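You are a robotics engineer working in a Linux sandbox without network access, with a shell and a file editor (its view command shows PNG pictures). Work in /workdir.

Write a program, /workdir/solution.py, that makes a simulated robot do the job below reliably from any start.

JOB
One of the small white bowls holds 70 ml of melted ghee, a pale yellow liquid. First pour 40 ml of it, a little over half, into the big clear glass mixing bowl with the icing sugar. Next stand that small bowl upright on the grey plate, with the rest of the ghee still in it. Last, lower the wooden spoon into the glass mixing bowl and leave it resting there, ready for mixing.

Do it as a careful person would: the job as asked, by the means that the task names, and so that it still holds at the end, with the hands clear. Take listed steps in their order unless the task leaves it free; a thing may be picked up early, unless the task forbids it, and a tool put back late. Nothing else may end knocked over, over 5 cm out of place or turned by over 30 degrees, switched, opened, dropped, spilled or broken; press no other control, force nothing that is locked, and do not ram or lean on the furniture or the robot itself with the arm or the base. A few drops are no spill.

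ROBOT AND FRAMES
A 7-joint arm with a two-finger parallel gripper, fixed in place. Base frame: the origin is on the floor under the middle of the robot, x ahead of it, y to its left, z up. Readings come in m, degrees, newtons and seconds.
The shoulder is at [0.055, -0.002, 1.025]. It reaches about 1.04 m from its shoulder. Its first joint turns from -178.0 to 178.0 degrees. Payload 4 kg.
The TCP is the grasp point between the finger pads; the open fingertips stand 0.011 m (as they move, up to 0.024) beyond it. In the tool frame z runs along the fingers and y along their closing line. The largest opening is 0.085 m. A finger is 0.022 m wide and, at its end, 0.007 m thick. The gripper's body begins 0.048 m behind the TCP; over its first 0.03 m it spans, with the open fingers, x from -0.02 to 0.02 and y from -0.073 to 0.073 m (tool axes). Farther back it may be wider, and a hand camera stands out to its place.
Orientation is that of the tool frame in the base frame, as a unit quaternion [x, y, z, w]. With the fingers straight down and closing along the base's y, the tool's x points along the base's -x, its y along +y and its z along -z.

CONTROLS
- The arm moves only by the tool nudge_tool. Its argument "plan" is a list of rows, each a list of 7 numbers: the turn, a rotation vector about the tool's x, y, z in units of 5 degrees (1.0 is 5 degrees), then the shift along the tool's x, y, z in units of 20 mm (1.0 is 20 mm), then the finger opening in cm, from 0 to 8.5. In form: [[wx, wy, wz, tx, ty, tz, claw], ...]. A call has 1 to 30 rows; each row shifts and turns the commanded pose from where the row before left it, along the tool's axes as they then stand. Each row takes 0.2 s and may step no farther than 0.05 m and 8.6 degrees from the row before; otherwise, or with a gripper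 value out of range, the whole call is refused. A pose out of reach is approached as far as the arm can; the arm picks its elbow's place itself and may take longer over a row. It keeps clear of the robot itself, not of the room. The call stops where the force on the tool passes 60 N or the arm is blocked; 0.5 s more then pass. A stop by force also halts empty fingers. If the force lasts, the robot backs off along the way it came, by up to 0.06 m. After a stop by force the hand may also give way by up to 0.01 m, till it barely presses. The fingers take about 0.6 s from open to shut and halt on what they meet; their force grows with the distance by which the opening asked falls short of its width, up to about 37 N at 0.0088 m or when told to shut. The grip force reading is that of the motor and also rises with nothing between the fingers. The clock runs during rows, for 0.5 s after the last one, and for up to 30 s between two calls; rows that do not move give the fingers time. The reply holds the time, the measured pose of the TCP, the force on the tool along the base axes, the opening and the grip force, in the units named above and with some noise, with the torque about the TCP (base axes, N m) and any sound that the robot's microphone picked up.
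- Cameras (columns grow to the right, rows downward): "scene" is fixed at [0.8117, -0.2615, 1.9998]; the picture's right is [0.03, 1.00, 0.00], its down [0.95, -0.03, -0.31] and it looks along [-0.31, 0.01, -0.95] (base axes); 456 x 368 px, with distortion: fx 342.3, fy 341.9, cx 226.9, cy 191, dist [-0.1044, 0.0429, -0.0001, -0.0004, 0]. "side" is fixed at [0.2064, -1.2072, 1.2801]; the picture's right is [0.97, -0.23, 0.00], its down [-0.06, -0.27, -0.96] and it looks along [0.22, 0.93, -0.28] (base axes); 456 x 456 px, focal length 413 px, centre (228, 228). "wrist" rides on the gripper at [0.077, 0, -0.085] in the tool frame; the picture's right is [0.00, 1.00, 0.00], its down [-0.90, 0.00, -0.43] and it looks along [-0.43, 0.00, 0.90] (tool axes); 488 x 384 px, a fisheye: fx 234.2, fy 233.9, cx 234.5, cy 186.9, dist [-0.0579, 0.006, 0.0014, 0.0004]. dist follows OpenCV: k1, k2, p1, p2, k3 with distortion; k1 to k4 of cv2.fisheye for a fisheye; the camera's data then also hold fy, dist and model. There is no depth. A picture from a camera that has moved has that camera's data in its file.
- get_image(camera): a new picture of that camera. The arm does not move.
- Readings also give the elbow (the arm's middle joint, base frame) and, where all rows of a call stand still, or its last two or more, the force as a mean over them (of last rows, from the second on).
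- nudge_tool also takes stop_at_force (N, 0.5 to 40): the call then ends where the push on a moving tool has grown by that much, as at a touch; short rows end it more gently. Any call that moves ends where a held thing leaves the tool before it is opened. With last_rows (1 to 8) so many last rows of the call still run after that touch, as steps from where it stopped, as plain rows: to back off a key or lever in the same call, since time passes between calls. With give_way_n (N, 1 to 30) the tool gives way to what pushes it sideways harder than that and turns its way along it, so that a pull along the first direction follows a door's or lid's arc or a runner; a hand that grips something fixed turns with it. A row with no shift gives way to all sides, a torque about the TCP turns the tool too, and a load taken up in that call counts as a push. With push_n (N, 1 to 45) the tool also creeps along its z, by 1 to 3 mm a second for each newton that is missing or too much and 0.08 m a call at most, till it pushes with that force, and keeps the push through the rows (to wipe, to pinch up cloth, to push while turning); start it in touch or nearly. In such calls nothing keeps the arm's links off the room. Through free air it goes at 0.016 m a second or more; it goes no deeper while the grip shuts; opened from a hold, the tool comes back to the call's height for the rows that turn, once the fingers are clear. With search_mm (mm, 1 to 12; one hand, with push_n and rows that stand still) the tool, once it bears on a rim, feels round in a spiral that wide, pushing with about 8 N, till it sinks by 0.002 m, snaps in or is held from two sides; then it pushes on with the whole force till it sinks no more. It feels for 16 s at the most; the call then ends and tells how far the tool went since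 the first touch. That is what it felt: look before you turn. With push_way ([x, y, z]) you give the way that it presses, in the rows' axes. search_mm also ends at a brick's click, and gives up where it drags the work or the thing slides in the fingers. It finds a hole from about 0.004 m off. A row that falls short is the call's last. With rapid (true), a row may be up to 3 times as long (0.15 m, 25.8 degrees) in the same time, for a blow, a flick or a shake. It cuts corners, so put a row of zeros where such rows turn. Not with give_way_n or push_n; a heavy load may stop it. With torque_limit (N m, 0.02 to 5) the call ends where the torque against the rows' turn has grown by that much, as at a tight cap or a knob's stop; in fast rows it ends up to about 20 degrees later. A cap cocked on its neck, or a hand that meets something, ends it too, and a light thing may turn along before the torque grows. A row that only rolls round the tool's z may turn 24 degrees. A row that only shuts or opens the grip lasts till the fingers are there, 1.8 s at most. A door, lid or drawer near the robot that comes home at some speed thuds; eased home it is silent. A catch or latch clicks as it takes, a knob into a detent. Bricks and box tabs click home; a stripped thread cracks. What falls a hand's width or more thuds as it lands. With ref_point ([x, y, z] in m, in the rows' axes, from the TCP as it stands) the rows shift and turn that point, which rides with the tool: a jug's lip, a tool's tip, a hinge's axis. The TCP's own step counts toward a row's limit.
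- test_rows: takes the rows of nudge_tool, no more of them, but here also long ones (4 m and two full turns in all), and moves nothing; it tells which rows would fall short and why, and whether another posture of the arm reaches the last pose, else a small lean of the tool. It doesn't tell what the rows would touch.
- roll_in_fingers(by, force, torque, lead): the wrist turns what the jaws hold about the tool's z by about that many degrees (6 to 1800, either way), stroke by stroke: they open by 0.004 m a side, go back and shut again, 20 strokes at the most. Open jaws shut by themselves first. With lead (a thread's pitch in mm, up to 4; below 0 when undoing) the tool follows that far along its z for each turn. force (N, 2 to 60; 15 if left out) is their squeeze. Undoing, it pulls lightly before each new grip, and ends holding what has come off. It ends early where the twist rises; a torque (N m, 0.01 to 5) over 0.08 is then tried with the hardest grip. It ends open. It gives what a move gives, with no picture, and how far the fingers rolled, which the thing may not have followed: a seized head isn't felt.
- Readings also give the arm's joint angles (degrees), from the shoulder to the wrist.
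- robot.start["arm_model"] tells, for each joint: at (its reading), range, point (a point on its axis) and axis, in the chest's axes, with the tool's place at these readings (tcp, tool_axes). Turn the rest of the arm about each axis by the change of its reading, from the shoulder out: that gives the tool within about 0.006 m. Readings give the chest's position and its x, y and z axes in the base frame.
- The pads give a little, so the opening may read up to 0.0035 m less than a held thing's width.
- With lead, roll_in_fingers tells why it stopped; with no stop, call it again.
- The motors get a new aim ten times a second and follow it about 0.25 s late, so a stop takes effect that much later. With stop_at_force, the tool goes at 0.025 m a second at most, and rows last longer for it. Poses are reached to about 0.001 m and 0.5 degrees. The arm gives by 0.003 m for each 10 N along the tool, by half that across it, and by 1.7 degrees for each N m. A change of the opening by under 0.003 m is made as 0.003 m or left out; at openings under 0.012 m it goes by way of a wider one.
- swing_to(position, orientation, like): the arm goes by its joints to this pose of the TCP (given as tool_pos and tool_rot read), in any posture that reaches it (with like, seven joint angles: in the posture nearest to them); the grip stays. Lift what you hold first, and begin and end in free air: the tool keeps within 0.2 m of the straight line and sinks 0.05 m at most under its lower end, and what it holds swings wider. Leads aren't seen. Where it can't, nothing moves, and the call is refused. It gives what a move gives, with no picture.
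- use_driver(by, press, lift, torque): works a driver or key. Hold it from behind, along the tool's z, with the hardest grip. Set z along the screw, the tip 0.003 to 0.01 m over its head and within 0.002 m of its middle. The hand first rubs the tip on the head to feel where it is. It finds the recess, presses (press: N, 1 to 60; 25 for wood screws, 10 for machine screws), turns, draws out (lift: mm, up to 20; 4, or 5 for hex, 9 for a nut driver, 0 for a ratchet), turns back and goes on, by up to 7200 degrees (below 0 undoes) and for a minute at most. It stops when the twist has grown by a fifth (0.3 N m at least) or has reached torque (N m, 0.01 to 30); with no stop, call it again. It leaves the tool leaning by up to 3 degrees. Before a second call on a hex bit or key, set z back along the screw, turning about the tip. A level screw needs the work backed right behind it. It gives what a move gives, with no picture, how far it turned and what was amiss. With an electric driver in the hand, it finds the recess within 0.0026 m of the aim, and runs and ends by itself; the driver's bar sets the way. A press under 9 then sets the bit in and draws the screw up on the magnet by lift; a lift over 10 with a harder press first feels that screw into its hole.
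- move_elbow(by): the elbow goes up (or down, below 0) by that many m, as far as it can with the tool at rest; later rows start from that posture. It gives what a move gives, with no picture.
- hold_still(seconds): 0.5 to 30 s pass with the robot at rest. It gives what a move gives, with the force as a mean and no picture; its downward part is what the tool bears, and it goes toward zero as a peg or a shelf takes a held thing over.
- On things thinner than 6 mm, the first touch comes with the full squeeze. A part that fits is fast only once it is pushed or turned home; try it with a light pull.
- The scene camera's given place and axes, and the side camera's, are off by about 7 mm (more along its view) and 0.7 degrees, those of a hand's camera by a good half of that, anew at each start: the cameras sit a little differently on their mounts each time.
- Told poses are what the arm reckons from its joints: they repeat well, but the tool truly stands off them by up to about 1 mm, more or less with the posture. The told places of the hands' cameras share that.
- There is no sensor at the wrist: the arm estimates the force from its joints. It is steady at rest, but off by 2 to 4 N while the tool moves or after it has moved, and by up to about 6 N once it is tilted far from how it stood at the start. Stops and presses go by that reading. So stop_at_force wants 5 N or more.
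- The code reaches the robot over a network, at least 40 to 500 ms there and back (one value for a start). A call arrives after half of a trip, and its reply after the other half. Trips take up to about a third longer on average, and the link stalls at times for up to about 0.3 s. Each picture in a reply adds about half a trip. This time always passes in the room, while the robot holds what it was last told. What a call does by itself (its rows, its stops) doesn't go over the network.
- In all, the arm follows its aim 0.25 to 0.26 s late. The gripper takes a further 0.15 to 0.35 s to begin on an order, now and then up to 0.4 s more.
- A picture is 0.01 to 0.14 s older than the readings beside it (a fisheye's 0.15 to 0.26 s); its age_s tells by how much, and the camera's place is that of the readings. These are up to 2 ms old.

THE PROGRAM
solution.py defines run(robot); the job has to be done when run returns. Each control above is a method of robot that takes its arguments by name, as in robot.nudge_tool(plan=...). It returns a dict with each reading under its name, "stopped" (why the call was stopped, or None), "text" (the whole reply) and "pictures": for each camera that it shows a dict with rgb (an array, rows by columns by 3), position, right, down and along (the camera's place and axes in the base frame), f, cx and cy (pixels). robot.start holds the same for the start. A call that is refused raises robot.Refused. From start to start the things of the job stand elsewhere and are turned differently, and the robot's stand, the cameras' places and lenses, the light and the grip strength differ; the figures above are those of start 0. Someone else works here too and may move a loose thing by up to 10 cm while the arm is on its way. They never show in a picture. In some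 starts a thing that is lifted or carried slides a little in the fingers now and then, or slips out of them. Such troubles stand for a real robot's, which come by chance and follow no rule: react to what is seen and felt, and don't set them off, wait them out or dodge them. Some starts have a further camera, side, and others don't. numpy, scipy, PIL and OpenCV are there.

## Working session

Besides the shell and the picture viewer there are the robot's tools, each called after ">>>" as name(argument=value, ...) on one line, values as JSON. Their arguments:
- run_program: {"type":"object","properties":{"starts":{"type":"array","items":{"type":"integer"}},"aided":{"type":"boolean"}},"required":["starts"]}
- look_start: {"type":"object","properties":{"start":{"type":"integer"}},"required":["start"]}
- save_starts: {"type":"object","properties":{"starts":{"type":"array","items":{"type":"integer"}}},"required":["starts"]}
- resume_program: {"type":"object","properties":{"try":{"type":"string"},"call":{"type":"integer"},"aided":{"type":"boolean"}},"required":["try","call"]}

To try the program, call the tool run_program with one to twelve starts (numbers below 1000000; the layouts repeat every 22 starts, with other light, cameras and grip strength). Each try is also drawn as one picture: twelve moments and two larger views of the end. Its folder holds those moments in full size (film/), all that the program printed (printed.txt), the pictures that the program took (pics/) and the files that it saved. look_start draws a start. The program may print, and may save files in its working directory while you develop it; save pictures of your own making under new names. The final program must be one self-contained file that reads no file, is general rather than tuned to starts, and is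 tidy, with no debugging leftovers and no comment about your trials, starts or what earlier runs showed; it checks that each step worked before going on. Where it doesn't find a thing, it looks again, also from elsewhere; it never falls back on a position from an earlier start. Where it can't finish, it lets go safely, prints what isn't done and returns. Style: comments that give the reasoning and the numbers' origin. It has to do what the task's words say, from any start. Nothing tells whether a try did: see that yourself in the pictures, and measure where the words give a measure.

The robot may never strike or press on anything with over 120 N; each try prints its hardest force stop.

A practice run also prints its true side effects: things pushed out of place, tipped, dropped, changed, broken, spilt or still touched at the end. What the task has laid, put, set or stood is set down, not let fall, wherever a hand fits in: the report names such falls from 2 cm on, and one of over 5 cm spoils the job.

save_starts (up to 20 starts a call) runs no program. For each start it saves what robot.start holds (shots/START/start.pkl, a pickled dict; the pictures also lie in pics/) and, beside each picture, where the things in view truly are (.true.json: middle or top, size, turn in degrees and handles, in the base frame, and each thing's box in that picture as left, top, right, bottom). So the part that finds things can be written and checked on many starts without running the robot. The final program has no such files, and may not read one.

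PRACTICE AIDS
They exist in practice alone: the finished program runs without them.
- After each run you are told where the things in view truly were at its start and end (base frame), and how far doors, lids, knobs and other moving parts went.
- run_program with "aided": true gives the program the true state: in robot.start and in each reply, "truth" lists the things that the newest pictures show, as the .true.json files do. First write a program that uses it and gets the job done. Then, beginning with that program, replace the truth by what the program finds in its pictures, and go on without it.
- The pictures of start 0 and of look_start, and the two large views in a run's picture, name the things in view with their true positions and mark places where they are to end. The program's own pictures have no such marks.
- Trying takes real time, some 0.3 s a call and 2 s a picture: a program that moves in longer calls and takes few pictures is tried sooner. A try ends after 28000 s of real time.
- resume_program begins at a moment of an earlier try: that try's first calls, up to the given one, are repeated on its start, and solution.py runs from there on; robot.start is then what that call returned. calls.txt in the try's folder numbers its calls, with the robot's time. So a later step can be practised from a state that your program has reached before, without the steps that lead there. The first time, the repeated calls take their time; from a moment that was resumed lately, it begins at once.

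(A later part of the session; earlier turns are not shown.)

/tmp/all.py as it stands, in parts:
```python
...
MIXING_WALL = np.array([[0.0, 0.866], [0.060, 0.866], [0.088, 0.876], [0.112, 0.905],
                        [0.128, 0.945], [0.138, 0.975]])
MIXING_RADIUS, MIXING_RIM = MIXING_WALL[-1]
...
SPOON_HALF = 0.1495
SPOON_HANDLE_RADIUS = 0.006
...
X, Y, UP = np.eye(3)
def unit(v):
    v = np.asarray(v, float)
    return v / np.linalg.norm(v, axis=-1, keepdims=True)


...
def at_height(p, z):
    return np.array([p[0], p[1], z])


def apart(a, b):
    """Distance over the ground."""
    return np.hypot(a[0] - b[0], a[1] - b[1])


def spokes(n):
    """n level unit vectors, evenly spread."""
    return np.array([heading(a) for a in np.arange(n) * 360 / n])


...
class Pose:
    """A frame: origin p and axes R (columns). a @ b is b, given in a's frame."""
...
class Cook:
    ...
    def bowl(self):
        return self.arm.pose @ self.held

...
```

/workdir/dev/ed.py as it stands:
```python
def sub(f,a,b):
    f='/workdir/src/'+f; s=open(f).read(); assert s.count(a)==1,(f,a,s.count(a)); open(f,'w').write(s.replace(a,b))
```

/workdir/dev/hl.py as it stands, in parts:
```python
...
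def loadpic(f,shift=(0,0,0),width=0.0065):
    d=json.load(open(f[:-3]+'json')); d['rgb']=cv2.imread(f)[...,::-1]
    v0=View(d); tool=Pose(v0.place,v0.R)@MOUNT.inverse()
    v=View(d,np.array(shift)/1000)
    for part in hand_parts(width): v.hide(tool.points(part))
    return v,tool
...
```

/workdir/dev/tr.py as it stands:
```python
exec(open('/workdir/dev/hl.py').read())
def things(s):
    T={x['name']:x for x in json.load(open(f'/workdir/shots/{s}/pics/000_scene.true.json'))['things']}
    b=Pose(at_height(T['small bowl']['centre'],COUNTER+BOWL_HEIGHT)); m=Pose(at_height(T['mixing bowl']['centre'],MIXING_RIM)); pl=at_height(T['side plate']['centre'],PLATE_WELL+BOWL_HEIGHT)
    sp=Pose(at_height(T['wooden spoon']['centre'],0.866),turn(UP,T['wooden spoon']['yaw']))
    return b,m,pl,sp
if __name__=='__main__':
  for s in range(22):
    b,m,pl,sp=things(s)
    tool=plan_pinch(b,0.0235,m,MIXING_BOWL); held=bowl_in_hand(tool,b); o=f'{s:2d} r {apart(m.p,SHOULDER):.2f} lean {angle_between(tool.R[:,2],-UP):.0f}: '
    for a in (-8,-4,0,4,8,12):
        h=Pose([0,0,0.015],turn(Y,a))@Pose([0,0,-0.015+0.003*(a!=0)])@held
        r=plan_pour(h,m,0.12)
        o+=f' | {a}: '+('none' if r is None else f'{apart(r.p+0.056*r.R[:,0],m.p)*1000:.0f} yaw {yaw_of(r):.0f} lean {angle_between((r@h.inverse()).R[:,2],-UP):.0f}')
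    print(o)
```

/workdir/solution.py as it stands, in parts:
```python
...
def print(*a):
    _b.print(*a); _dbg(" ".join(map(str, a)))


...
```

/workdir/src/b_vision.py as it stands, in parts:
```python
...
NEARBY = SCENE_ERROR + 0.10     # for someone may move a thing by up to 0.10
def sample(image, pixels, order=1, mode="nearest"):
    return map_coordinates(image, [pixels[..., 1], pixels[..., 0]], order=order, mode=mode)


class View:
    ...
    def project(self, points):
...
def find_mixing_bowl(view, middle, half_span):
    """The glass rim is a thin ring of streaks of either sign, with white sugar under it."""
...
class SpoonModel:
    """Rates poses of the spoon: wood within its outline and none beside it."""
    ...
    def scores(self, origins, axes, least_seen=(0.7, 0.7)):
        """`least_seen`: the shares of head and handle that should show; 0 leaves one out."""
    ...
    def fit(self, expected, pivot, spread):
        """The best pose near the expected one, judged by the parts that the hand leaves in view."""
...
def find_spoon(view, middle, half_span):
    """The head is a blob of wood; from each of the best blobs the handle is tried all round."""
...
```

```bash
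cd /workdir && ls runs/027_start211 && cat runs/027_start211/printed.txt | head -30; tail -50 runs/027_start211/calls.txt | cut -c1-160 | head -5; grep -rl "dropped" runs/*/ --include=*.txt --include=*.json | head
```

```text
calls.txt
film
film.png
pics
printed.txt
solution.py
Poured about 41 ml of ghee; 30 ml are left.
The small bowl stands on the plate.
Could not yet lay the spoon into the mixing bowl: stopped in row 18: the held thing left the tool; the commanded pose is now the measured one.
Could not yet lay the spoon into the mixing bowl: the spoon is out of reach.
Could not yet lay the spoon into the mixing bowl: the spoon is out of reach.
Could not yet lay the spoon into the mixing bowl: the spoon is out of reach.
Could not yet lay the spoon into the mixing bowl: the spoon is out of reach.
Could not yet lay the spoon into the mixing bowl: the spoon is out of reach.
Could not yet lay the spoon into the mixing bowl: the spoon is out of reach.
Could not yet lay the spoon into the mixing bowl: the spoon is out of reach.
Could not yet lay the spoon into the mixing bowl: the spoon is out of reach.
Could not yet lay the spoon into the mixing bowl: the spoon is out of reach.
Could not yet lay the spoon into the mixing bowl: the spoon is out of reach.
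Could not yet lay the spoon into the mixing bowl: the spoon is out of reach.
Could not yet lay the spoon into the mixing bowl: the spoon is out of reach.
Could not yet lay the spoon into the mixing bowl: the spoon is out of reach.
Not done: lay the spoon into the mixing bowl.
156 245.1 s get_image
157 247.6 s hold_still
158 248.4 s nudge_tool
159 249.7 s nudge_tool
160 250.7 s nudge_tool
```

```bash
cd /workdir && cat src/a_base.py src/b_vision.py
```

```text
"""Pour 40 ml of ghee into the mixing bowl, stand its bowl on the plate, lay the spoon in.

The small bowl is wider than the jaws, so it is pinched by its wall, just short of the
ghee, and tipped away from the fingers. The amount is read from the level of the ghee in
the hand camera's picture: the bowl is tipped a little too little, levelled, read, and
tipped again for the rest. The scene camera tells roughly where things are; the hand camera
confirms each right before it is used, since things may be moved or slide in the fingers.

Lengths are in m, angles in degrees, places in the base frame unless said otherwise.
"""
import contextlib
import itertools
from collections import namedtuple

import cv2
import numpy as np
from scipy.ndimage import gaussian_filter1d, map_coordinates
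from scipy.optimize import least_squares
from scipy.spatial.transform import Rotation

# ---------------------------------------------------------------- the things

TO_POUR = 40.0                  # ml, from the job
COUNTER = 0.860                 # height of the worktop

# Small bowl. Its pose is that of the middle of its rim; depths count down from there.
BOWL_HEIGHT = 0.0555
BOWL_WALL_RADIUS = 0.0443       # middle of the wall at the rim, where the jaws meet
BOWL_EDGE_RADIUS = 0.0434       # where the shaded inside meets the lit top of the rim
BOWL_FLARE = 13.0               # lean of the upper wall; at this lean a pinch holds it level
# Per depth of the ghee's surface: the radius of its shoreline, measured in close pictures,
# and the amount, found by weighing at 0.91 g/ml (continued by geometry at both ends).
GHEE_DEPTH = np.array([14.0, 20.0, 24.6, 28.2, 31.5, 35.1, 39.0, 42.0, 46.0]) / 1000
GHEE_RADIUS = np.array([40.4, 38.6, 36.9, 35.4, 33.7, 31.6, 28.2, 24.5, 15.0]) / 1000
GHEE_ML = np.array([128.0, 93.5, 70.0, 53.0, 38.8, 25.0, 12.8, 5.5, 0.0])
# What stays in the bowl after it has been held at a tilt for a few seconds.
POUR_TILT = np.array([15.0, 28.0, 36.0, 42.0, 46.5, 51.0, 54.5, 59.5, 64.5])
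POUR_LEFT_ML = np.array([135.0, 95.0, 70.0, 52.0, 41.0, 30.0, 22.0, 13.0, 7.5])

# Mixing bowl: the line of its glass as (radius, height), from the middle out to the rim.
MIXING_WALL = np.array([[0.0, 0.866], [0.060, 0.866], [0.088, 0.876], [0.112, 0.905],
                        [0.128, 0.945], [0.138, 0.975]])
MIXING_RADIUS, MIXING_RIM = MIXING_WALL[-1]

PLATE_RADIUS, PLATE_RIM, PLATE_WELL = 0.099, 0.879, 0.866

# Spoon. Its frame lies in the middle of its length on the handle's axis, x toward the head.
SPOON_HALF = 0.1495
SPOON_HANDLE_RADIUS = 0.006
SPOON_HEAD = (0.1135, 0.036, 0.024)     # middle along x, half length, half width


def ml_at(depth):
    return np.interp(depth, GHEE_DEPTH, GHEE_ML)


def depth_of(ml):
    return np.interp(-ml, -GHEE_ML, GHEE_DEPTH)


def tilt_to_keep(ml):
    return np.interp(-ml, -POUR_LEFT_ML, POUR_TILT)


# ---------------------------------------------------------------- geometry

X, Y, UP = np.eye(3)


def unit(v):
    v = np.asarray(v, float)
    return v / np.linalg.norm(v, axis=-1, keepdims=True)


def turn(axis, degrees):
    return cv2.Rodrigues(axis * np.radians(degrees))[0]


def axes_from(z, x):
    """Axes with this z, and with their x as near the given one as can be."""
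    z = unit(z)
    x = unit(x - z * np.dot(z, x))
    return np.column_stack([x, np.cross(z, x), z])


def heading(degrees):
    return np.array([np.cos(np.radians(degrees)), np.sin(np.radians(degrees)), 0.0])


def bearing(v):
    return np.degrees(np.arctan2(v[1], v[0]))


def angle_between(a, b):
    return np.degrees(np.arccos(np.clip(np.dot(unit(a), unit(b)), -1, 1)))


def at_height(p, z):
    return np.array([p[0], p[1], z])


def apart(a, b):
    """Distance over the ground."""
    return np.hypot(a[0] - b[0], a[1] - b[1])


def spokes(n):
    """n level unit vectors, evenly spread."""
    return np.array([heading(a) for a in np.arange(n) * 360 / n])


def wrapped(degrees):
    return (degrees + 180) % 360 - 180


class Pose:
    """A frame: origin p and axes R (columns). a @ b is b, given in a's frame."""

    def __init__(self, p, R=np.eye(3)):
        self.p, self.R = np.array(p, float), np.array(R, float)

    def __matmul__(self, other):
        return Pose(self.p + self.R @ other.p, self.R @ other.R)

    def __add__(self, shift):
        return Pose(self.p + shift, self.R)

    def inverse(self):
        return Pose(-self.R.T @ self.p, self.R.T)

    def points(self, local):
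        return np.asarray(local) @ self.R.T + self.p

    def rotvec_to(self, other):
        return Rotation.from_matrix(self.R.T @ other.R).as_rotvec()

    def toward(self, other, share):
        step = Rotation.from_rotvec(self.rotvec_to(other) * share).as_matrix()
        return Pose(self.p + (other.p - self.p) * share, self.R @ step)


# ---------------------------------------------------------------- pictures

SCENE_ERROR = 0.04              # the scene camera's 0.007 and 0.7 degrees, taken twice
NEARBY = SCENE_ERROR + 0.10     # for someone may move a thing by up to 0.10


def sample(image, pixels, order=1, mode="nearest"):
    return map_coordinates(image, [pixels[..., 1], pixels[..., 0]], order=order, mode=mode)


class View:
    """One picture with its camera. `shift` corrects the camera's place, in its own axes."""

    def __init__(self, picture, shift=(0, 0, 0)):
        self.rgb = np.asarray(picture["rgb"], np.float32)
        axes = np.column_stack([picture["right"], picture["down"], picture["along"]])
        self.R = Rotation.from_matrix(axes).as_matrix()
        self.place = np.array(picture["position"], float) + self.R @ shift
        self.focal = np.array([picture["f"], picture.get("fy", picture["f"])])
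        self.middle = np.array([picture["cx"], picture["cy"]])
        self.dist = np.array(picture.get("dist", np.zeros(5)), float)
        self.fisheye = picture.get("model") == "fisheye"
        # The corners of a fisheye's picture are black.
        lit = cv2.blur(self.rgb.max(axis=2), (3, 3)) > (8 if self.fisheye else -1)
        self.usable = cv2.erode(lit.astype(np.uint8), np.ones((9, 9), np.uint8))

    def project(self, points):
        x, y, z = np.moveaxis((np.asarray(points, float) - self.place) @ self.R, -1, 0)
        if self.fisheye:
            r = np.hypot(x, y) + 1e-12
            t = np.minimum(np.arctan2(r, z), 1.6)
            gain = t * np.polyval([*self.dist[3::-1], 1], t * t) / r
            u, v = x * gain, y * gain
        else:
            k1, k2, p1, p2, k3 = self.dist
            x, y = (np.clip(c / np.maximum(z, 1e-3), -1.5, 1.5) for c in (x, y))
            rr = x * x + y * y
            gain = np.polyval([k3, k2, k1, 1], rr)
            u = x * gain + 2 * p1 * x * y + p2 * (rr + 2 * x * x)
            v = y * gain + 2 * p2 * x * y + p1 * (rr + 2 * y * y)
        return np.stack([u, v], -1) * self.focal + self.middle

    def hide(self, points, margin=4):
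        """Leave out the part of the picture that this convex body covers."""
        hull = cv2.convexHull(np.round(self.project(points)).astype(np.int32))
        cv2.fillConvexPoly(self.usable, hull, 0)
        cv2.polylines(self.usable, [hull], True, 0, 2 * margin)

    def sees(self, pixels):
        return sample(self.usable, pixels, order=0, mode="constant") > 0

    def balanced(self):
        """Colours as shares of the picture's own white, which takes out exposure and cast."""
        colours = self.rgb[self.usable > 0][::7]
        plain = colours[colours.min(axis=1) >= 0.75 * colours.max(axis=1)]
        # The brightest fifth of the unsaturated pixels is the white worktop or crockery.
        level = plain.sum(axis=1)
        return self.rgb / plain[level >= np.percentile(level, 80)].mean(axis=0)


class Plan:
    """A picture redrawn as seen from straight above, true to scale for things at one height.

    It covers a square of `half_span` round `middle`, and a border for the thing's own size.
    """

    def __init__(self, view, height, middle, half_span, border, cell):
        self.cell, self.half_span = cell, half_span
        n = int((half_span + border) / cell)
        dy, dx = np.mgrid[-n:n + 1, -n:n + 1] * cell
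        self.places = at_height(middle, height) + np.stack([dx, dy, np.zeros_like(dx)], -1)
        # Part of a rim fits several places about equally, so to be taken for moved a thing
        # has to match better by 0.1 than it does in the middle, where it was last seen.
        inside = np.maximum(np.abs(dx), np.abs(dy)) <= half_span
        self.handicap = np.where(inside, np.interp(np.hypot(dx, dy), [0.01, 0.04], [0, 0.1]), np.inf)
        pixels = view.project(self.places).astype(np.float32)
        self.seen = view.sees(pixels)
        self.rgb = cv2.remap(view.balanced(), pixels[..., 0], pixels[..., 1], cv2.INTER_LINEAR)

    def best(self, score):
        cell = np.unravel_index(np.argmax(score - self.handicap), score.shape)
        return Pose(self.places[cell]), float(score[cell])

    def band_mean(self, values, inner, outer, least_seen):
        """Per place, the mean of the seen values in a band round it; less if little is seen."""
        n = int(np.ceil(outer / self.cell))
        r = np.hypot(*np.mgrid[-n:n + 1, -n:n + 1]) * self.cell
        band = ((r >= inner) & (r <= outer)).astype(np.float32)
        total, seen = (cv2.filter2D(np.float32(v), -1, band / band.sum(), borderType=cv2.BORDER_CONSTANT)
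                       for v in (values * self.seen, self.seen))
        return total / np.maximum(seen, least_seen)

    def ring_votes(self, radius, vote, least_seen):
        """Per place, the mean over a circle round it of vote(slope across, slope along).

        The slopes are those of the log colours, per cell, so shade doesn't weaken them.
        Near a thing's last place the share `least_seen` of its circle will do, as the hand
        hides the rest; in a wide search that might be any bowl at the picture's edge.
        """
        least_seen = least_seen if self.half_span <= NEARBY else 0.8
        smooth = cv2.GaussianBlur(np.log(self.rgb + 0.1), (0, 0), 0.8)
        dx, dy = (cv2.Sobel(smooth, cv2.CV_32F, *d) / 8 for d in ((1, 0), (0, 1)))
        seen = cv2.erode(self.seen.astype(np.float32), np.ones((3, 3), np.uint8))
        total, count = np.zeros_like(seen), np.zeros_like(seen)
        directions = spokes(48).astype(np.float32)
        for nx, ny, _ in directions:
            votes = vote(dx * nx + dy * ny, dy * nx - dx * ny) * seen
            back = np.float32([[1, 0, -nx * radius / self.cell], [0, 1, -ny * radius / self.cell]])
            total += cv2.warpAffine(votes, back, seen.shape[::-1])
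            count += cv2.warpAffine(seen, back, seen.shape[::-1])
        return total / np.maximum(count, least_seen * len(directions))


def nudged(expected, pivot, guesses):
    """Origins and axes of the expected pose after each row's shift and turn about `pivot`."""
    turns = Rotation.from_rotvec(np.radians(guesses[:, 3:6]) @ pivot.R.T).as_matrix()
    return pivot.p + guesses[:, :3] @ pivot.R.T + turns @ (expected.p - pivot.p), turns @ expected.R


def best_guess(merits, spread, count):
    """Draw guesses, keep the best, and draw again round those; once for each merit function."""
    random = np.random.default_rng(0)
    guesses = random.normal(size=(3 * count, len(spread)))       # in units of the spread
    for merit in merits:
        # Of two that match equally, the one nearer the expected pose wins.
        order = np.argsort(0.004 * (guesses ** 2).sum(axis=1) - merit(guesses * spread))
        best = guesses[order[:count // 30]]
        scatter = 0.5 * np.cov(best.T) + 0.05 ** 2 * np.eye(len(spread))
        drawn = np.repeat(best, 30, axis=0)
        guesses = np.vstack([best, drawn + random.multivariate_normal(0 * best[0], scatter, len(drawn))])
    return best[0] * spread


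# Each finder searches a square round `middle` and returns its best pose with a score from
# 0 to about 1.

def find_mixing_bowl(view, middle, half_span):
    """The glass rim is a thin ring of streaks of either sign, with white sugar under it."""
    rim, floor = (Plan(view, z, middle, half_span, MIXING_RADIUS, 0.004) for z in (MIXING_RIM, COUNTER + 0.03))

    def streak(across, along):
        return np.clip((np.abs(across).max(axis=2) - 3 * np.abs(along).max(axis=2)) / 0.025 - 0.2, 0, 1)

    # The sugar may be hidden, so only what is seen not to be white counts against a place.
    other = floor.rgb.min(axis=2) < np.maximum(0.55, 0.8 * floor.rgb.max(axis=2))
    sugar = np.clip((1 - floor.band_mean(other, 0, 0.06, 1.0)) / 0.6, 0, 1)
    return rim.best(rim.ring_votes(MIXING_RADIUS, streak, 0.4) * sugar)


def find_plate(view, middle, half_span):
    """An even grey disc, darker than the worktop all round."""
    plan = Plan(view, PLATE_RIM, middle, half_span, PLATE_RADIUS, 0.004)

    def brighter_outside(across, along):
        return np.clip((across.mean(axis=2) - 2 * np.abs(along.mean(axis=2))) / 0.03, 0, 1)

    top, low = plan.rgb.max(axis=2), plan.rgb.min(axis=2)
    grey = (low > 0.82 * top) & (top > 0.3) & (top < 0.85)
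    edge = plan.ring_votes(PLATE_RADIUS, brighter_outside, 0.3)
    return plan.best(edge * plan.band_mean(grey, 0.06, 0.09, 0.25))


def find_ghee(view, middle, half_span, ml):
    """A dull yellow disc ringed with white. The pose is that of the bowl on the worktop.

    70 ml of ghee take out two thirds of the blue and a third of the green; 30 ml lie 0.6
    times as thick and are that much paler. The flour in a ramekin is as bright as its rim,
    the pistachios are greener, and the dark worktop has no white round it.
    """
    depth = depth_of(ml)
    tint = np.interp(ml, [30, 70], [0.6, 1.0])
    plan = Plan(view, COUNTER + BOWL_HEIGHT - depth, middle, half_span, 0.05, 0.003)
    red, green, blue = np.moveaxis(plan.rgb + 0.02, -1, 0)
    yellowness, redness = np.log(green / blue), np.log(red / green)
    ghee = np.clip((yellowness / tint - 0.15) / 0.4, 0, 1) * np.clip(2 - np.abs(redness / tint - 0.09) / 0.1, 0, 1)
    white = (np.abs(yellowness) < 0.2) & (np.abs(redness) < 0.2) & (green > 0.4)
    disc, ring = (0, np.interp(depth, GHEE_DEPTH, GHEE_RADIUS) - 0.01), (0.039, 0.047)
    darker = plan.band_mean(np.log(green), *ring, 0.1) - plan.band_mean(np.log(green), *disc, 0.1)
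    pose, score = plan.best(plan.band_mean(ghee, *disc, 0.7) * plan.band_mean(white, *ring, 0.7)
                            * np.clip(0.25 + darker / tint / 0.4, 0, 1))
    return pose + UP * depth, score


def woodness(rgb):
    """Near 1 for the spoon's orange, under half for granite and floor, 0 for red or yellow."""
    red, green, blue = np.moveaxis(rgb, -1, 0)
    warm = np.clip(np.minimum(red - green, green - blue) / 0.16, 0, 1)
    return warm * np.clip((0.55 - (green - blue)) / 0.15, 0, 1)


class SpoonModel:
    """Rates poses of the spoon: wood within its outline and none beside it."""

    def __init__(self, view):
        self.view, self.wood = view, cv2.GaussianBlur(woodness(view.balanced()), (0, 0), 0.6)
        x, y = np.mgrid[-0.165:0.166:0.006, -0.039:0.04:0.003].reshape(2, -1)
        on = self.covers(x, y, 0)
        used = on | self.covers(x, y, 0.015) & ~self.covers(x, y, 0.003)
        self.on, self.head = on[used], x[used] > 0.07
        # The edge of the hollow head stands 0.006 above the handle's axis.
        self.points = np.column_stack([x[used], y[used], 0.002 + 0.004 * self.head])

    @staticmethod
    def covers(x, y, grow):
        middle, length, width = SPOON_HEAD
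        handle = (np.abs(y) < SPOON_HANDLE_RADIUS + grow) & (x >= -SPOON_HALF - grow) & (x <= middle)
        return handle | (np.hypot((x - middle) / (length + grow), y / (width + grow)) <= 1)

    def scores(self, origins, axes, least_seen=(0.7, 0.7)):
        """`least_seen`: the shares of head and handle that should show; 0 leaves one out."""
        pixels = self.view.project(origins[:, None] + self.points @ axes.transpose(0, 2, 1))
        seen = self.view.sees(pixels)
        wood = sample(self.wood, pixels) * seen

        def mean(part, least):
            return wood[:, part].sum(axis=1) / np.maximum(seen[:, part].sum(axis=1), least * part.sum())

        ends = [mean(self.on & end, least) - mean(~self.on & end, least / 2)
                for end, least in zip((self.head, ~self.head), least_seen) if least]
        return np.prod(np.maximum(ends, 0), axis=0) ** (1 / len(ends))

    def fit(self, expected, pivot, spread):
        """The best pose near the expected one, judged by the parts that the hand leaves in view."""
        seen = self.view.sees(self.view.project(expected.points(self.points)))
        shares = [seen[self.on & end].mean() for end in (self.head, ~self.head)]
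        least_seen = [0.8 * share * (share > least) for share, least in zip(shares, (0.4, 0.1))]
        if not any(least_seen):
            return expected, 0.0

        def merit(guesses):
            return self.scores(*nudged(expected, pivot, guesses), least_seen)

        best = best_guess([merit] * 5, np.array(spread), 300)[None]
        origins, axes = nudged(expected, pivot, best)
        return Pose(origins[0], axes[0]), float(merit(best)[0])

    def shift_along(self, pose):
        """How far the spoon lies ahead of this pose, told by its neck or its tail if either shows."""
        x, y = np.mgrid[-0.27:0.27:0.003, -0.021:0.022:0.003].reshape(2, -1)
        pixels = self.view.project(pose.points(np.column_stack([x, y, 0 * x])))
        wood, seen = sample(self.wood, pixels), self.view.sees(pixels)
        # Each point votes by its side of the line between the woodiest and the rest.
        votes = np.sign(wood - np.percentile(wood[seen], [40, 95]).mean()) * seen
        shifts = np.arange(-0.12, 0.121, 0.003)
        # A shift must be borne out by one point in five along the handle.
        return max(shifts, key=lambda s: votes[self.covers(x - s, y, 0)].sum() - abs(s) / 0.003 * 0.8)


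def find_spoon(view, middle, half_span):
    """The head is a blob of wood; from each of the best blobs the handle is tried all round."""
    plan = Plan(view, COUNTER + 0.012, middle, half_span + SPOON_HEAD[0], 0.05, 0.003)
    wood, model = woodness(plan.rgb), SpoonModel(view)
    blobs = plan.band_mean(wood, 0, 0.02, 0.5) - plan.band_mean(wood, 0.038, 0.048, 0.5)
    axes = np.array([turn(UP, yaw) for yaw in range(0, 360, 2)])
    found = []
    for _ in range(10):
        head = plan.best(blobs)[0].p
        blobs[np.linalg.norm(plan.places - head, axis=2) < 0.025] = -1
        origins = at_height(head, COUNTER + SPOON_HANDLE_RADIUS) - SPOON_HEAD[0] * axes[:, :, 0]
        scores = model.scores(origins, axes)
        found.append((scores.max(), Pose(origins[scores.argmax()], axes[scores.argmax()])))
    rough = max(found, key=lambda f: f[0])[1]
    pose, _ = model.fit(rough, rough, [0.006, 0.003, 0, 0, 0, 1.5])
    return pose, float(model.scores(pose.p[None], pose.R[None])[0])


# `sure` is the score from which a finding is believed.
Thing = namedtuple("Thing", "name find sure")
GHEE = Thing("bowl of ghee", find_ghee, 0.5)
MIXING_BOWL = Thing("mixing bowl", find_mixing_bowl, 0.45)
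PLATE = Thing("plate", find_plate, 0.55)
SPOON = Thing("wooden spoon", find_spoon, 0.42)
```

View /workdir/runs/027_start211/film.png

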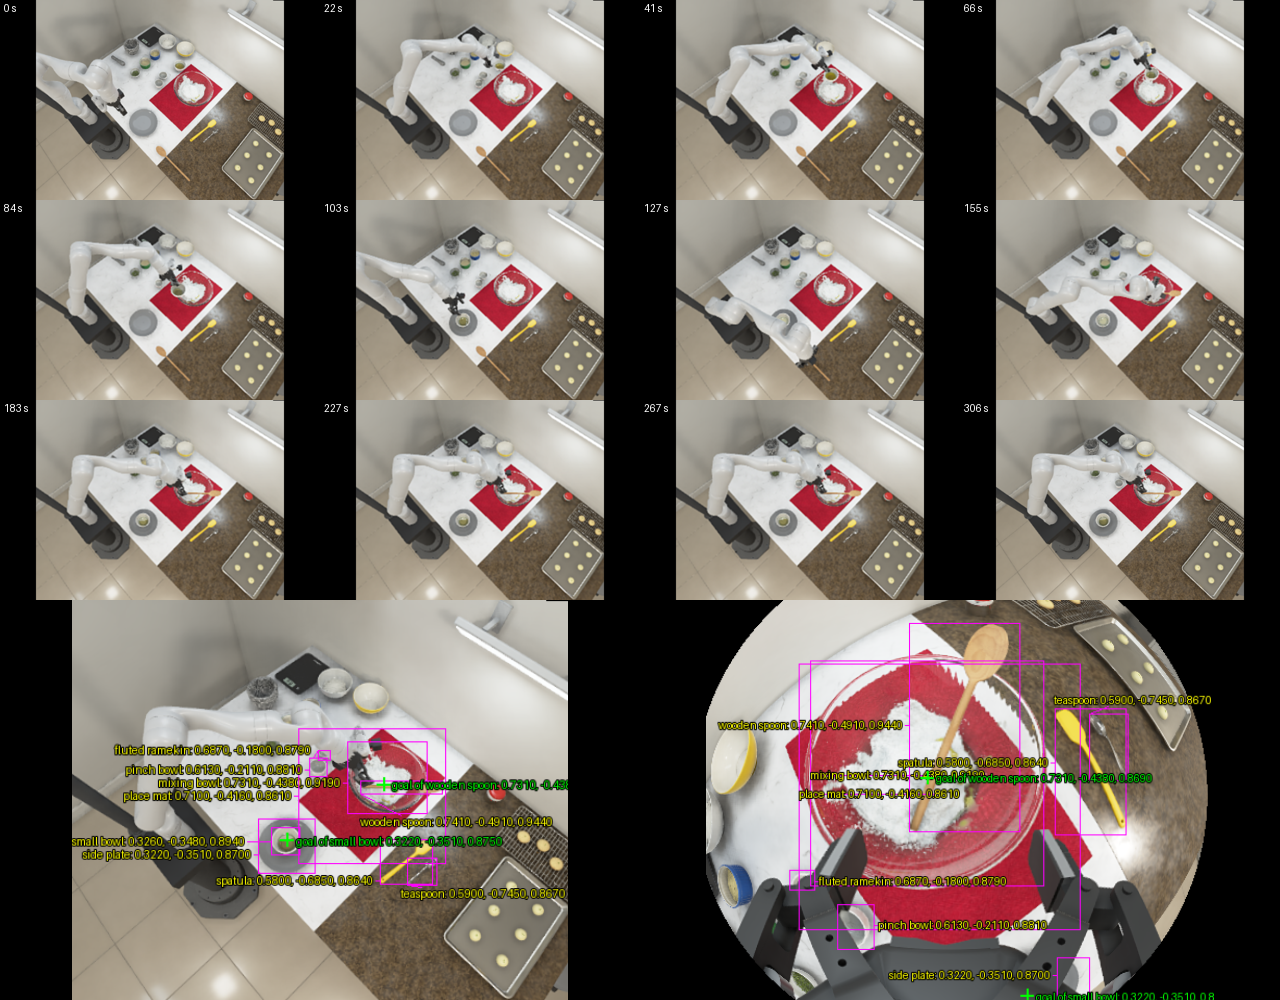

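```bash
cd /workdir && cp -r src src_027 && cat dev/ed.py && cat dev/mock.py | head -80 && ls runs/027_start210/pics | tail -5 && cat runs/027_start210/pics/$(ls runs/027_start210/pics | grep json | tail -1) | head -c 900
```

```text
def sub(f,a,b):
    f='/workdir/src/'+f; s=open(f).read(); assert s.count(a)==1,(f,a,s.count(a)); open(f,'w').write(s.replace(a,b))
exec(open('/workdir/dev/tr.py').read().split("if __name__")[0])
import builtins
src=open('/workdir/src/f_job.py').read()
exec('\n'.join(l for l in src.split('\n') if 'print(f"#' not in l))
class Refused(Exception): pass
class Mock:
    Refused=Refused
    def __init__(s,pose):
        s.pose=pose; s.q=joints_for(pose); s.w=0.085; s.notes=[]; s.spoon=None; s.held=None
        s.start=s.reply(); s.start['pictures']={'scene':None}
    def reply(s): return {'tool_pos':s.pose.p,'tool_rot':Rotation.from_matrix(s.pose.R).as_quat(),'joint angles':s.q,'width':s.w,'stopped':None}
    def goto(s,pose,jump=False):
        q=joints_for(pose); w=wrist_of(pose); n=np.linalg.norm(w)
        if not jump:
            # the branch nearest to the present one
            alts=[q,q*[1,1,1,1,1,-1,1]+[0,0,0,0,180,0,180],q*[1,1,1,1,1,-1,1]+[0,0,0,0,-180,0,180]]
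            alts=[np.r_[a[:6],s.q[6]+wrapped(a[6]-s.q[6])] for a in alts]
            q=min(alts,key=lambda a:np.abs(a-s.q).max())
            if np.abs(q-s.q).max()>35: s.notes.append('jump%d'%np.abs(q-s.q).argmax())
        if n>0.728: s.notes.append('far')
        if q[3]>145: s.notes.append('near')
        if abs(q[5])>117: s.notes.append('q6')
        if abs(q[6])>175: s.notes.append('q7')
        if abs(q[4])>175: s.notes.append('q5')
        if q[0]>103: s.notes.append('mast')
        s.pose,s.q=pose,q
        if s.held is not None: s.spoon=pose@s.held
    def swing_to(s,position,orientation,like):
        s.goto(Pose(position,Rotation.from_quat(orientation).as_matrix()),True); return s.reply()
    def hold_still(s,seconds): return s.reply()
    def nudge_tool(s,plan,stop_at_force=None):
        for r in plan:
            r=np.array(r); assert np.linalg.norm(r[:3])*5<=8.6 and np.linalg.norm(r[3:6])*0.02<=0.05
            p=s.pose@Pose(r[3:6]*0.02,Rotation.from_rotvec(np.radians(r[:3]*5)).as_matrix())
            if stop_at_force and s.held is not None:
                sp=p@s.held
                if sp.p[2]<(REST_HEIGHT if apart(sp.p,s.mix.p)<0.14 else 0.866): return {**s.reply(),'stopped':'force'}
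            s.goto(p)
            s.w=max(r[6]/100,0.012)
            if r[6]==0 and s.held is None:
                h=s.pose.inverse()@s.spoon; sk=np.degrees(np.arcsin(h.R[1,0]))
                if abs(sk)>3:
                    s.notes.append('skew')
                    t=-h.p[1]/h.R[1,0]; piv=s.spoon.p+t*s.spoon.R[:,0]
                    s.spoon=min((Pose(piv,turn(UP,a))@Pose(-piv)@s.spoon for a in (sk,-sk)),key=lambda c:abs(c.R[:,0]@s.pose.R[:,1]))
                s.held=s.pose.inverse()@s.spoon
            if r[6]>0: s.held=None
        return s.reply()
View=lambda *a:None
Arm.hand_view=lambda s:None
Arm.scene_view=lambda s:None
class C(Cook):
    def noisy(s,p,sd=0.003,a=1.0): return Pose(p.p+[*s.rng.normal(size=2)*sd,0],turn(UP,s.rng.normal()*a)@p.R)
    def spot(s,thing,view,middle,half):
        s.where[thing]=s.noisy({SPOON:s.r.spoon,MIXING_BOWL:s.r.mix}[thing],0.005 if thing==MIXING_BOWL else 0.003); return True
    def see_lying_spoon(s,e): return s.noisy(s.r.spoon,0.0005,0.3)
    def spoon_is_in(s):
        s.arm.opening=0.085; s.look_at(MIXING_BOWL,0.3); return apart(s.r.spoon.p,s.r.mix.p)<0.09
def once(layout,seed,move,dyaw):
    rng=np.random.default_rng(seed); b,m,pl,sp=things(layout)
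    sp=Pose(sp.p+move*rng.uniform(0.3,1)*heading(rng.uniform(0,360)),turn(UP,rng.uniform(-1,1)*dyaw)@sp.R)
    r=Mock(viewpoint(m.p,0.3)[0]); r.spoon,r.mix=sp,m
    c=C(r); c.r,c.rng=r,rng; c.where[PLATE]=Pose(pl); c.where[MIXING_BOWL]=m
    tr=[]
    for i in range(4):
        try:
            if i: c.recover()
            c.lay_spoon_in(); break
        except Trouble as t: tr.append(str(t))
    return sp,sorted(set(r.notes)),tr
if __name__=='__main__':
    part,n,move,dyaw=int(sys.argv[1]),int(sys.argv[2]),float(sys.argv[3]),float(sys.argv[4])
    P=print; print=lambda *a:None
    for L in range(part,22,2):
        for seed in range(n):
            sp,notes,tr=once(L,seed,move,dyaw)
            if notes or tr: P(L,seed,sp.p[:2]*1000,'yaw %.0f'%bearing(sp.R[:,0]),notes,len(tr),set(tr),flush=True)
122_wrist.png
131_wrist.json
131_wrist.png
139_wrist.json
139_wrist.png
{"position": [0.6456, -0.4446, 1.3344], "right": [-0.6064, -0.7952, -0.0006], "down": [-0.7837, 0.5977, -0.1695], "along": [0.1351, -0.1024, -0.9855], "f": 234.2, "cx": 234.5, "cy": 186.9, "fy": 233.9, "dist": [-0.0579, 0.006, 0.0014, 0.0004], "model": "fisheye", "age_s": 0.236}
```

```bash
cd /workdir && cat dev/hl.py dev/tr.py | head -80; ls runs | sed 's/_start.*//' | uniq -c
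```

```text
import sys,pickle,json,glob,time,re
exec(''.join(open(f'/workdir/src/{n}.py').read() for n in ('a_base','b_vision','c_bowl','d_arm','e_plans')))
np.set_printoptions(suppress=True,linewidth=200,precision=1)
_s=pickle.load(open('/workdir/shots/3/start.pkl','rb'))
def _mount(s):
    t=Pose(s['tool_pos'],Rotation.from_quat(s['tool_rot']).as_matrix()); v=View(s['pictures']['wrist'])
    return t.inverse()@Pose(v.place,v.R)
MOUNT=_mount(_s)
def loadpic(f,shift=(0,0,0),width=0.0065):
    d=json.load(open(f[:-3]+'json')); d['rgb']=cv2.imread(f)[...,::-1]
    v0=View(d); tool=Pose(v0.place,v0.R)@MOUNT.inverse()
    v=View(d,np.array(shift)/1000)
    for part in hand_parts(width): v.hide(tool.points(part))
    return v,tool
def crop(v,c,S=3.0,n=480,dim=True):
    x0,y0=int(c[0])-n/S/2,int(c[1])-n/S/2
    im=v.rgb.astype(np.uint8).copy()
    if dim: im[v.usable==0]=im[v.usable==0]//2+np.array([0,0,60],np.uint8)
    im=cv2.warpAffine(im,np.float32([[S,0,-x0*S],[0,S,-y0*S]]),(n,n),flags=cv2.INTER_CUBIC)
    return im,lambda q:tuple(int(a) for a in np.round((q-[x0,y0])*S))
def save(ims,cols=3):
    ims=list(ims)
    while len(ims)%cols: ims.append(np.zeros_like(ims[0]))
    cv2.imwrite('/workdir/view/a.png',np.vstack([np.hstack(ims[i:i+cols]) for i in range(0,len(ims),cols)])[...,::-1])
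class Plot:
    COL=[(255,0,0),(0,160,0),(0,0,255),(200,120,0),(160,0,200),(0,170,170),(0,0,0),(255,120,160),(120,120,120),(120,80,0),(120,200,0),(0,100,160)]
    def __init__(s,xr,yr,w=720,h=440,xs=30,ys=1):
        s.im=np.full((h,w,3),255,np.uint8); s.xr,s.yr,s.w,s.h,s.n=xr,yr,w,h,0
        for x in np.arange(np.ceil(xr[0]/xs)*xs,xr[1],xs): cv2.line(s.im,s.px(x,yr[0]),s.px(x,yr[1]),(220,)*3); cv2.putText(s.im,'%g'%x,s.px(x,yr[0]),0,.4,(0,0,0))
        for y in np.arange(np.ceil(yr[0]/ys)*ys,yr[1],ys): cv2.line(s.im,s.px(xr[0],y),s.px(xr[1],y),(220,)*3); cv2.putText(s.im,'%g'%y,s.px(xr[0],y),0,.4,(0,0,0))
    def px(s,x,y): return int((x-s.xr[0])/(s.xr[1]-s.xr[0])*(s.w-1)),int((s.yr[1]-y)/(s.yr[1]-s.yr[0])*(s.h-1))
    def plot(s,x,y,label=''):
        c=s.COL[s.n%12]; s.n+=1
        cv2.polylines(s.im,[np.array([s.px(a,b) for a,b in zip(x,y)])],False,c,1,cv2.LINE_AA); cv2.putText(s.im,label,(s.w-110,13*s.n),0,.4,c)
exec(open('/workdir/dev/hl.py').read())
def things(s):
    T={x['name']:x for x in json.load(open(f'/workdir/shots/{s}/pics/000_scene.true.json'))['things']}
    b=Pose(at_height(T['small bowl']['centre'],COUNTER+BOWL_HEIGHT)); m=Pose(at_height(T['mixing bowl']['centre'],MIXING_RIM)); pl=at_height(T['side plate']['centre'],PLATE_WELL+BOWL_HEIGHT)
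    sp=Pose(at_height(T['wooden spoon']['centre'],0.866),turn(UP,T['wooden spoon']['yaw']))
    return b,m,pl,sp
if __name__=='__main__':
  for s in range(22):
    b,m,pl,sp=things(s)
    tool=plan_pinch(b,0.0235,m,MIXING_BOWL); held=bowl_in_hand(tool,b); o=f'{s:2d} r {apart(m.p,SHOULDER):.2f} lean {angle_between(tool.R[:,2],-UP):.0f}: '
    for a in (-8,-4,0,4,8,12):
        h=Pose([0,0,0.015],turn(Y,a))@Pose([0,0,-0.015+0.003*(a!=0)])@held
        r=plan_pour(h,m,0.12)
        o+=f' | {a}: '+('none' if r is None else f'{apart(r.p+0.056*r.R[:,0],m.p)*1000:.0f} yaw {yaw_of(r):.0f} lean {angle_between((r@h.inverse()).R[:,2],-UP):.0f}')
    print(o)
      1 003
      1 004
      1 005
      4 006
      3 007
      6 008
      2 010
      6 011
     12 012
      3 013
     12 014
     12 015
      4 016
     12 017
     12 020
      6 021
      1 022
     12 023
      1 024
      1 025
     12 026
     12 027
      1 028
      1 029
      1 030
      1 031
      6 032
      6 033
```

```bash
cd /workdir && cat > /tmp/e1.py <<'E'
exec(open('/workdir/dev/ed.py').read())
sub('b_vision.py','''

# `sure` is the score''','''

def find_leaning_spoon(view, mixing):
    """The spoon with either end on the mixing bowl's glass, and the other part on its rim.

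    The widest rings of such feet lie on the rim itself: there the spoon lies across the bowl.
    """
    model = SpoonModel(view)
    rim = at_height(mixing.p, MIXING_RIM + SPOON_HANDLE_RADIUS) + MIXING_RADIUS * spokes(180)
    feet = np.vstack([at_height(mixing.p, np.interp(r, *MIXING_WALL.T) + 0.003) + r * spokes(90)
                      for r in np.arange(0.06, 0.165, 0.008)])
    # With the rim nearer than its middle the spoon would tip out; beyond its end it would slide in.
    spans = np.linalg.norm(feet[:, None] - rim, axis=2)
    foot, rest = np.nonzero((spans > SPOON_HALF) & (spans < 2 * SPOON_HALF))
    down = unit(feet[foot] - rim[rest])
    origins, ahead = np.tile(feet[foot] - SPOON_HALF * down, (2, 1)), np.vstack([down, -down])
    # Only those with the most wood along their axis are rated in full.
    wood = sum(sample(model.wood, view.project(origins + x * ahead)) for x in np.linspace(-0.14, 0.14, 8))
    likely = np.argsort(-wood)[:1000]
    origins, ahead, left = origins[likely], ahead[likely], unit(np.cross(UP, ahead[likely]))
    axes = np.stack([ahead, left, np.cross(ahead, left)], -1)
    best = model.scores(origins, axes).argmax()
    rough = Pose(origins[best], axes[best])
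    pose, _ = model.fit(rough, rough, [0.004, 0.003, 0.001, 0, 0.5, 1.0])
    return pose, float(model.scores(pose.p[None], pose.R[None])[0])


# `sure` is the score''')
E
python3 /tmp/e1.py
cat > dev/tlean.py <<'E'
exec(open('/workdir/dev/hl.py').read())
import os
# for each finished run: the last wrist picture (spoon in), and the first look at the mixing bowl after the plate step
def views(run):
    fs=sorted(glob.glob(run+'/pics/*_wrist.png'))
    out=[]
    for f in fs[::-1][:8]:
        v,tool=loadpic(f,width=0.085)
        aim=tool.p+0.3*tool.R[:,2]
        if abs(aim[2]-MIXING_RIM)<0.004: out.append((f,v,aim))
    return out
for run in sys.argv[1:]:
    line=os.path.basename(run)
    for f,v,aim in views(run):
        m,s=find_mixing_bowl(v,aim,NEARBY)
        if s<0.45: continue
        t=time.time(); p,sc=find_leaning_spoon(v,m); t=time.time()-t
        _,fl=find_spoon(v,m.p,NEARBY)
        line+=f' | {os.path.basename(f)[:3]} lean {sc:.2f} flat {fl:.2f} slope {np.degrees(np.arcsin(-p.R[2,0])):.0f} z {p.p[2]*1000:.0f} off {apart(p.p,m.p)*1000:.0f} {t:.1f}s'
    print(line,flush=True)
E
nproc; (python3 dev/tlean.py runs/027_* > /tmp/o1 & python3 dev/tlean.py runs/026_* > /tmp/o2; wait); cat /tmp/o1 /tmp/o2 | cut -c1-260
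```

```text
2
027_start200 | 108 lean 0.77 flat 0.77 slope 25 z 941 off 52 1.1s | 079 lean 0.19 flat 0.21 slope -8 z 981 off 138 1.5s
027_start201 | 105 lean 0.79 flat 0.80 slope 23 z 944 off 51 1.0s | 078 lean 0.10 flat 0.14 slope -46 z 977 off 135 1.0s
027_start202 | 176 lean 0.73 flat 0.77 slope 26 z 941 off 59 1.1s | 151 lean 0.05 flat 0.11 slope -24 z 946 off 68 0.7s
027_start203 | 138 lean 0.72 flat 0.73 slope 27 z 942 off 61 1.2s | 111 lean 0.15 flat 0.11 slope -1 z 981 off 124 0.7s
027_start204 | 110 lean 0.77 flat 0.79 slope 26 z 940 off 56 1.7s | 078 lean 0.07 flat 0.13 slope -37 z 961 off 116 1.3s
027_start205 | 113 lean 0.78 flat 0.78 slope 27 z 942 off 60 0.8s | 084 lean 0.11 flat 0.14 slope 29 z 950 off 91 0.5s
027_start206 | 118 lean 0.74 flat 0.76 slope 27 z 942 off 61 0.7s | 087 lean 0.07 flat 0.18 slope -42 z 972 off 130 0.8s
027_start207 | 115 lean 0.76 flat 0.77 slope 26 z 942 off 60 0.7s | 082 lean 0.11 flat 0.13 slope -1 z 981 off 133 0.7s
027_start208 | 109 lean 0.76 flat 0.78 slope 28 z 940 off 62 1.0s | 083 lean 0.11 flat 0.16 slope -1 z 981 off 135 0.6s
027_start209 | 134 lean 0.76 flat 0.76 slope 28 z 942 off 64 0.6s | 105 lean 0.14 flat 0.39 slope 1 z 981 off 136 0.8s
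027_start210 | 139 lean 0.77 flat 0.78 slope 28 z 941 off 63 0.6s | 109 lean 0.13 flat 0.13 slope -1 z 980 off 101 0.8s
027_start211 | 233 lean 0.60 flat 0.44 slope -27 z 942 off 60 0.8s | 223 lean 0.55 flat 0.45 slope -27 z 942 off 63 0.6s | 213 lean 0.60 flat 0.49 slope -27 z 942 off 62 0.5s | 203 lean 0.58 flat 0.48 slope -25 z 942 off 54 0.5s
026_start121 | 110 lean 0.80 flat 0.79 slope 25 z 942 off 54 1.1s | 078 lean 0.15 flat 0.39 slope 1 z 981 off 137 1.4s
026_start122 | 117 lean 0.76 flat 0.75 slope 25 z 941 off 54 1.1s | 086 lean 0.19 flat 0.19 slope -7 z 979 off 127 1.0s
026_start123 | 121 lean 0.77 flat 0.78 slope 25 z 941 off 53 1.0s | 088 lean 0.12 flat 0.18 slope -1 z 981 off 136 0.8s
026_start124 | 109 lean 0.75 flat 0.76 slope 25 z 942 off 55 1.0s | 078 lean 0.10 flat 0.15 slope -34 z 957 off 108 0.9s
026_start126 | 109 lean 0.75 flat 0.77 slope 26 z 939 off 54 1.7s | 080 lean 0.08 flat 0.13 slope -1 z 981 off 135 1.2s
026_start127 | 117 lean 0.77 flat 0.78 slope 28 z 943 off 66 0.6s | 084 lean 0.12 flat 0.20 slope -1 z 981 off 138 0.8s
026_start128 | 111 lean 0.78 flat 0.77 slope 23 z 943 off 49 0.8s | 083 lean 0.09 flat 0.12 slope 26 z 959 off 103 1.0s
026_start129 | 111 lean 0.77 flat 0.77 slope 25 z 940 off 51 0.5s | 081 lean 0.16 flat 0.16 slope 1 z 980 off 115 0.7s
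026_start130 | 111 lean 0.76 flat 0.77 slope 26 z 941 off 58 0.4s | 081 lean 0.07 flat 0.10 slope -35 z 959 off 112 0.6s
026_start131 | 148 lean 0.75 flat 0.78 slope 23 z 943 off 50 0.8s | 121 lean 0.14 flat 0.20 slope -1 z 981 off 138 0.7s
026_start140 | 111 lean 0.77 flat 0.79 slope 26 z 940 off 55 0.6s | 079 lean 0.08 flat 0.15 slope 26 z 948 off 81 0.6s
026_start143 | 111 lean 0.75 flat 0.76 slope 25 z 941 off 52 0.7s | 078 lean 0.12 flat 0.26 slope -1 z 981 off 138 0.6s
```

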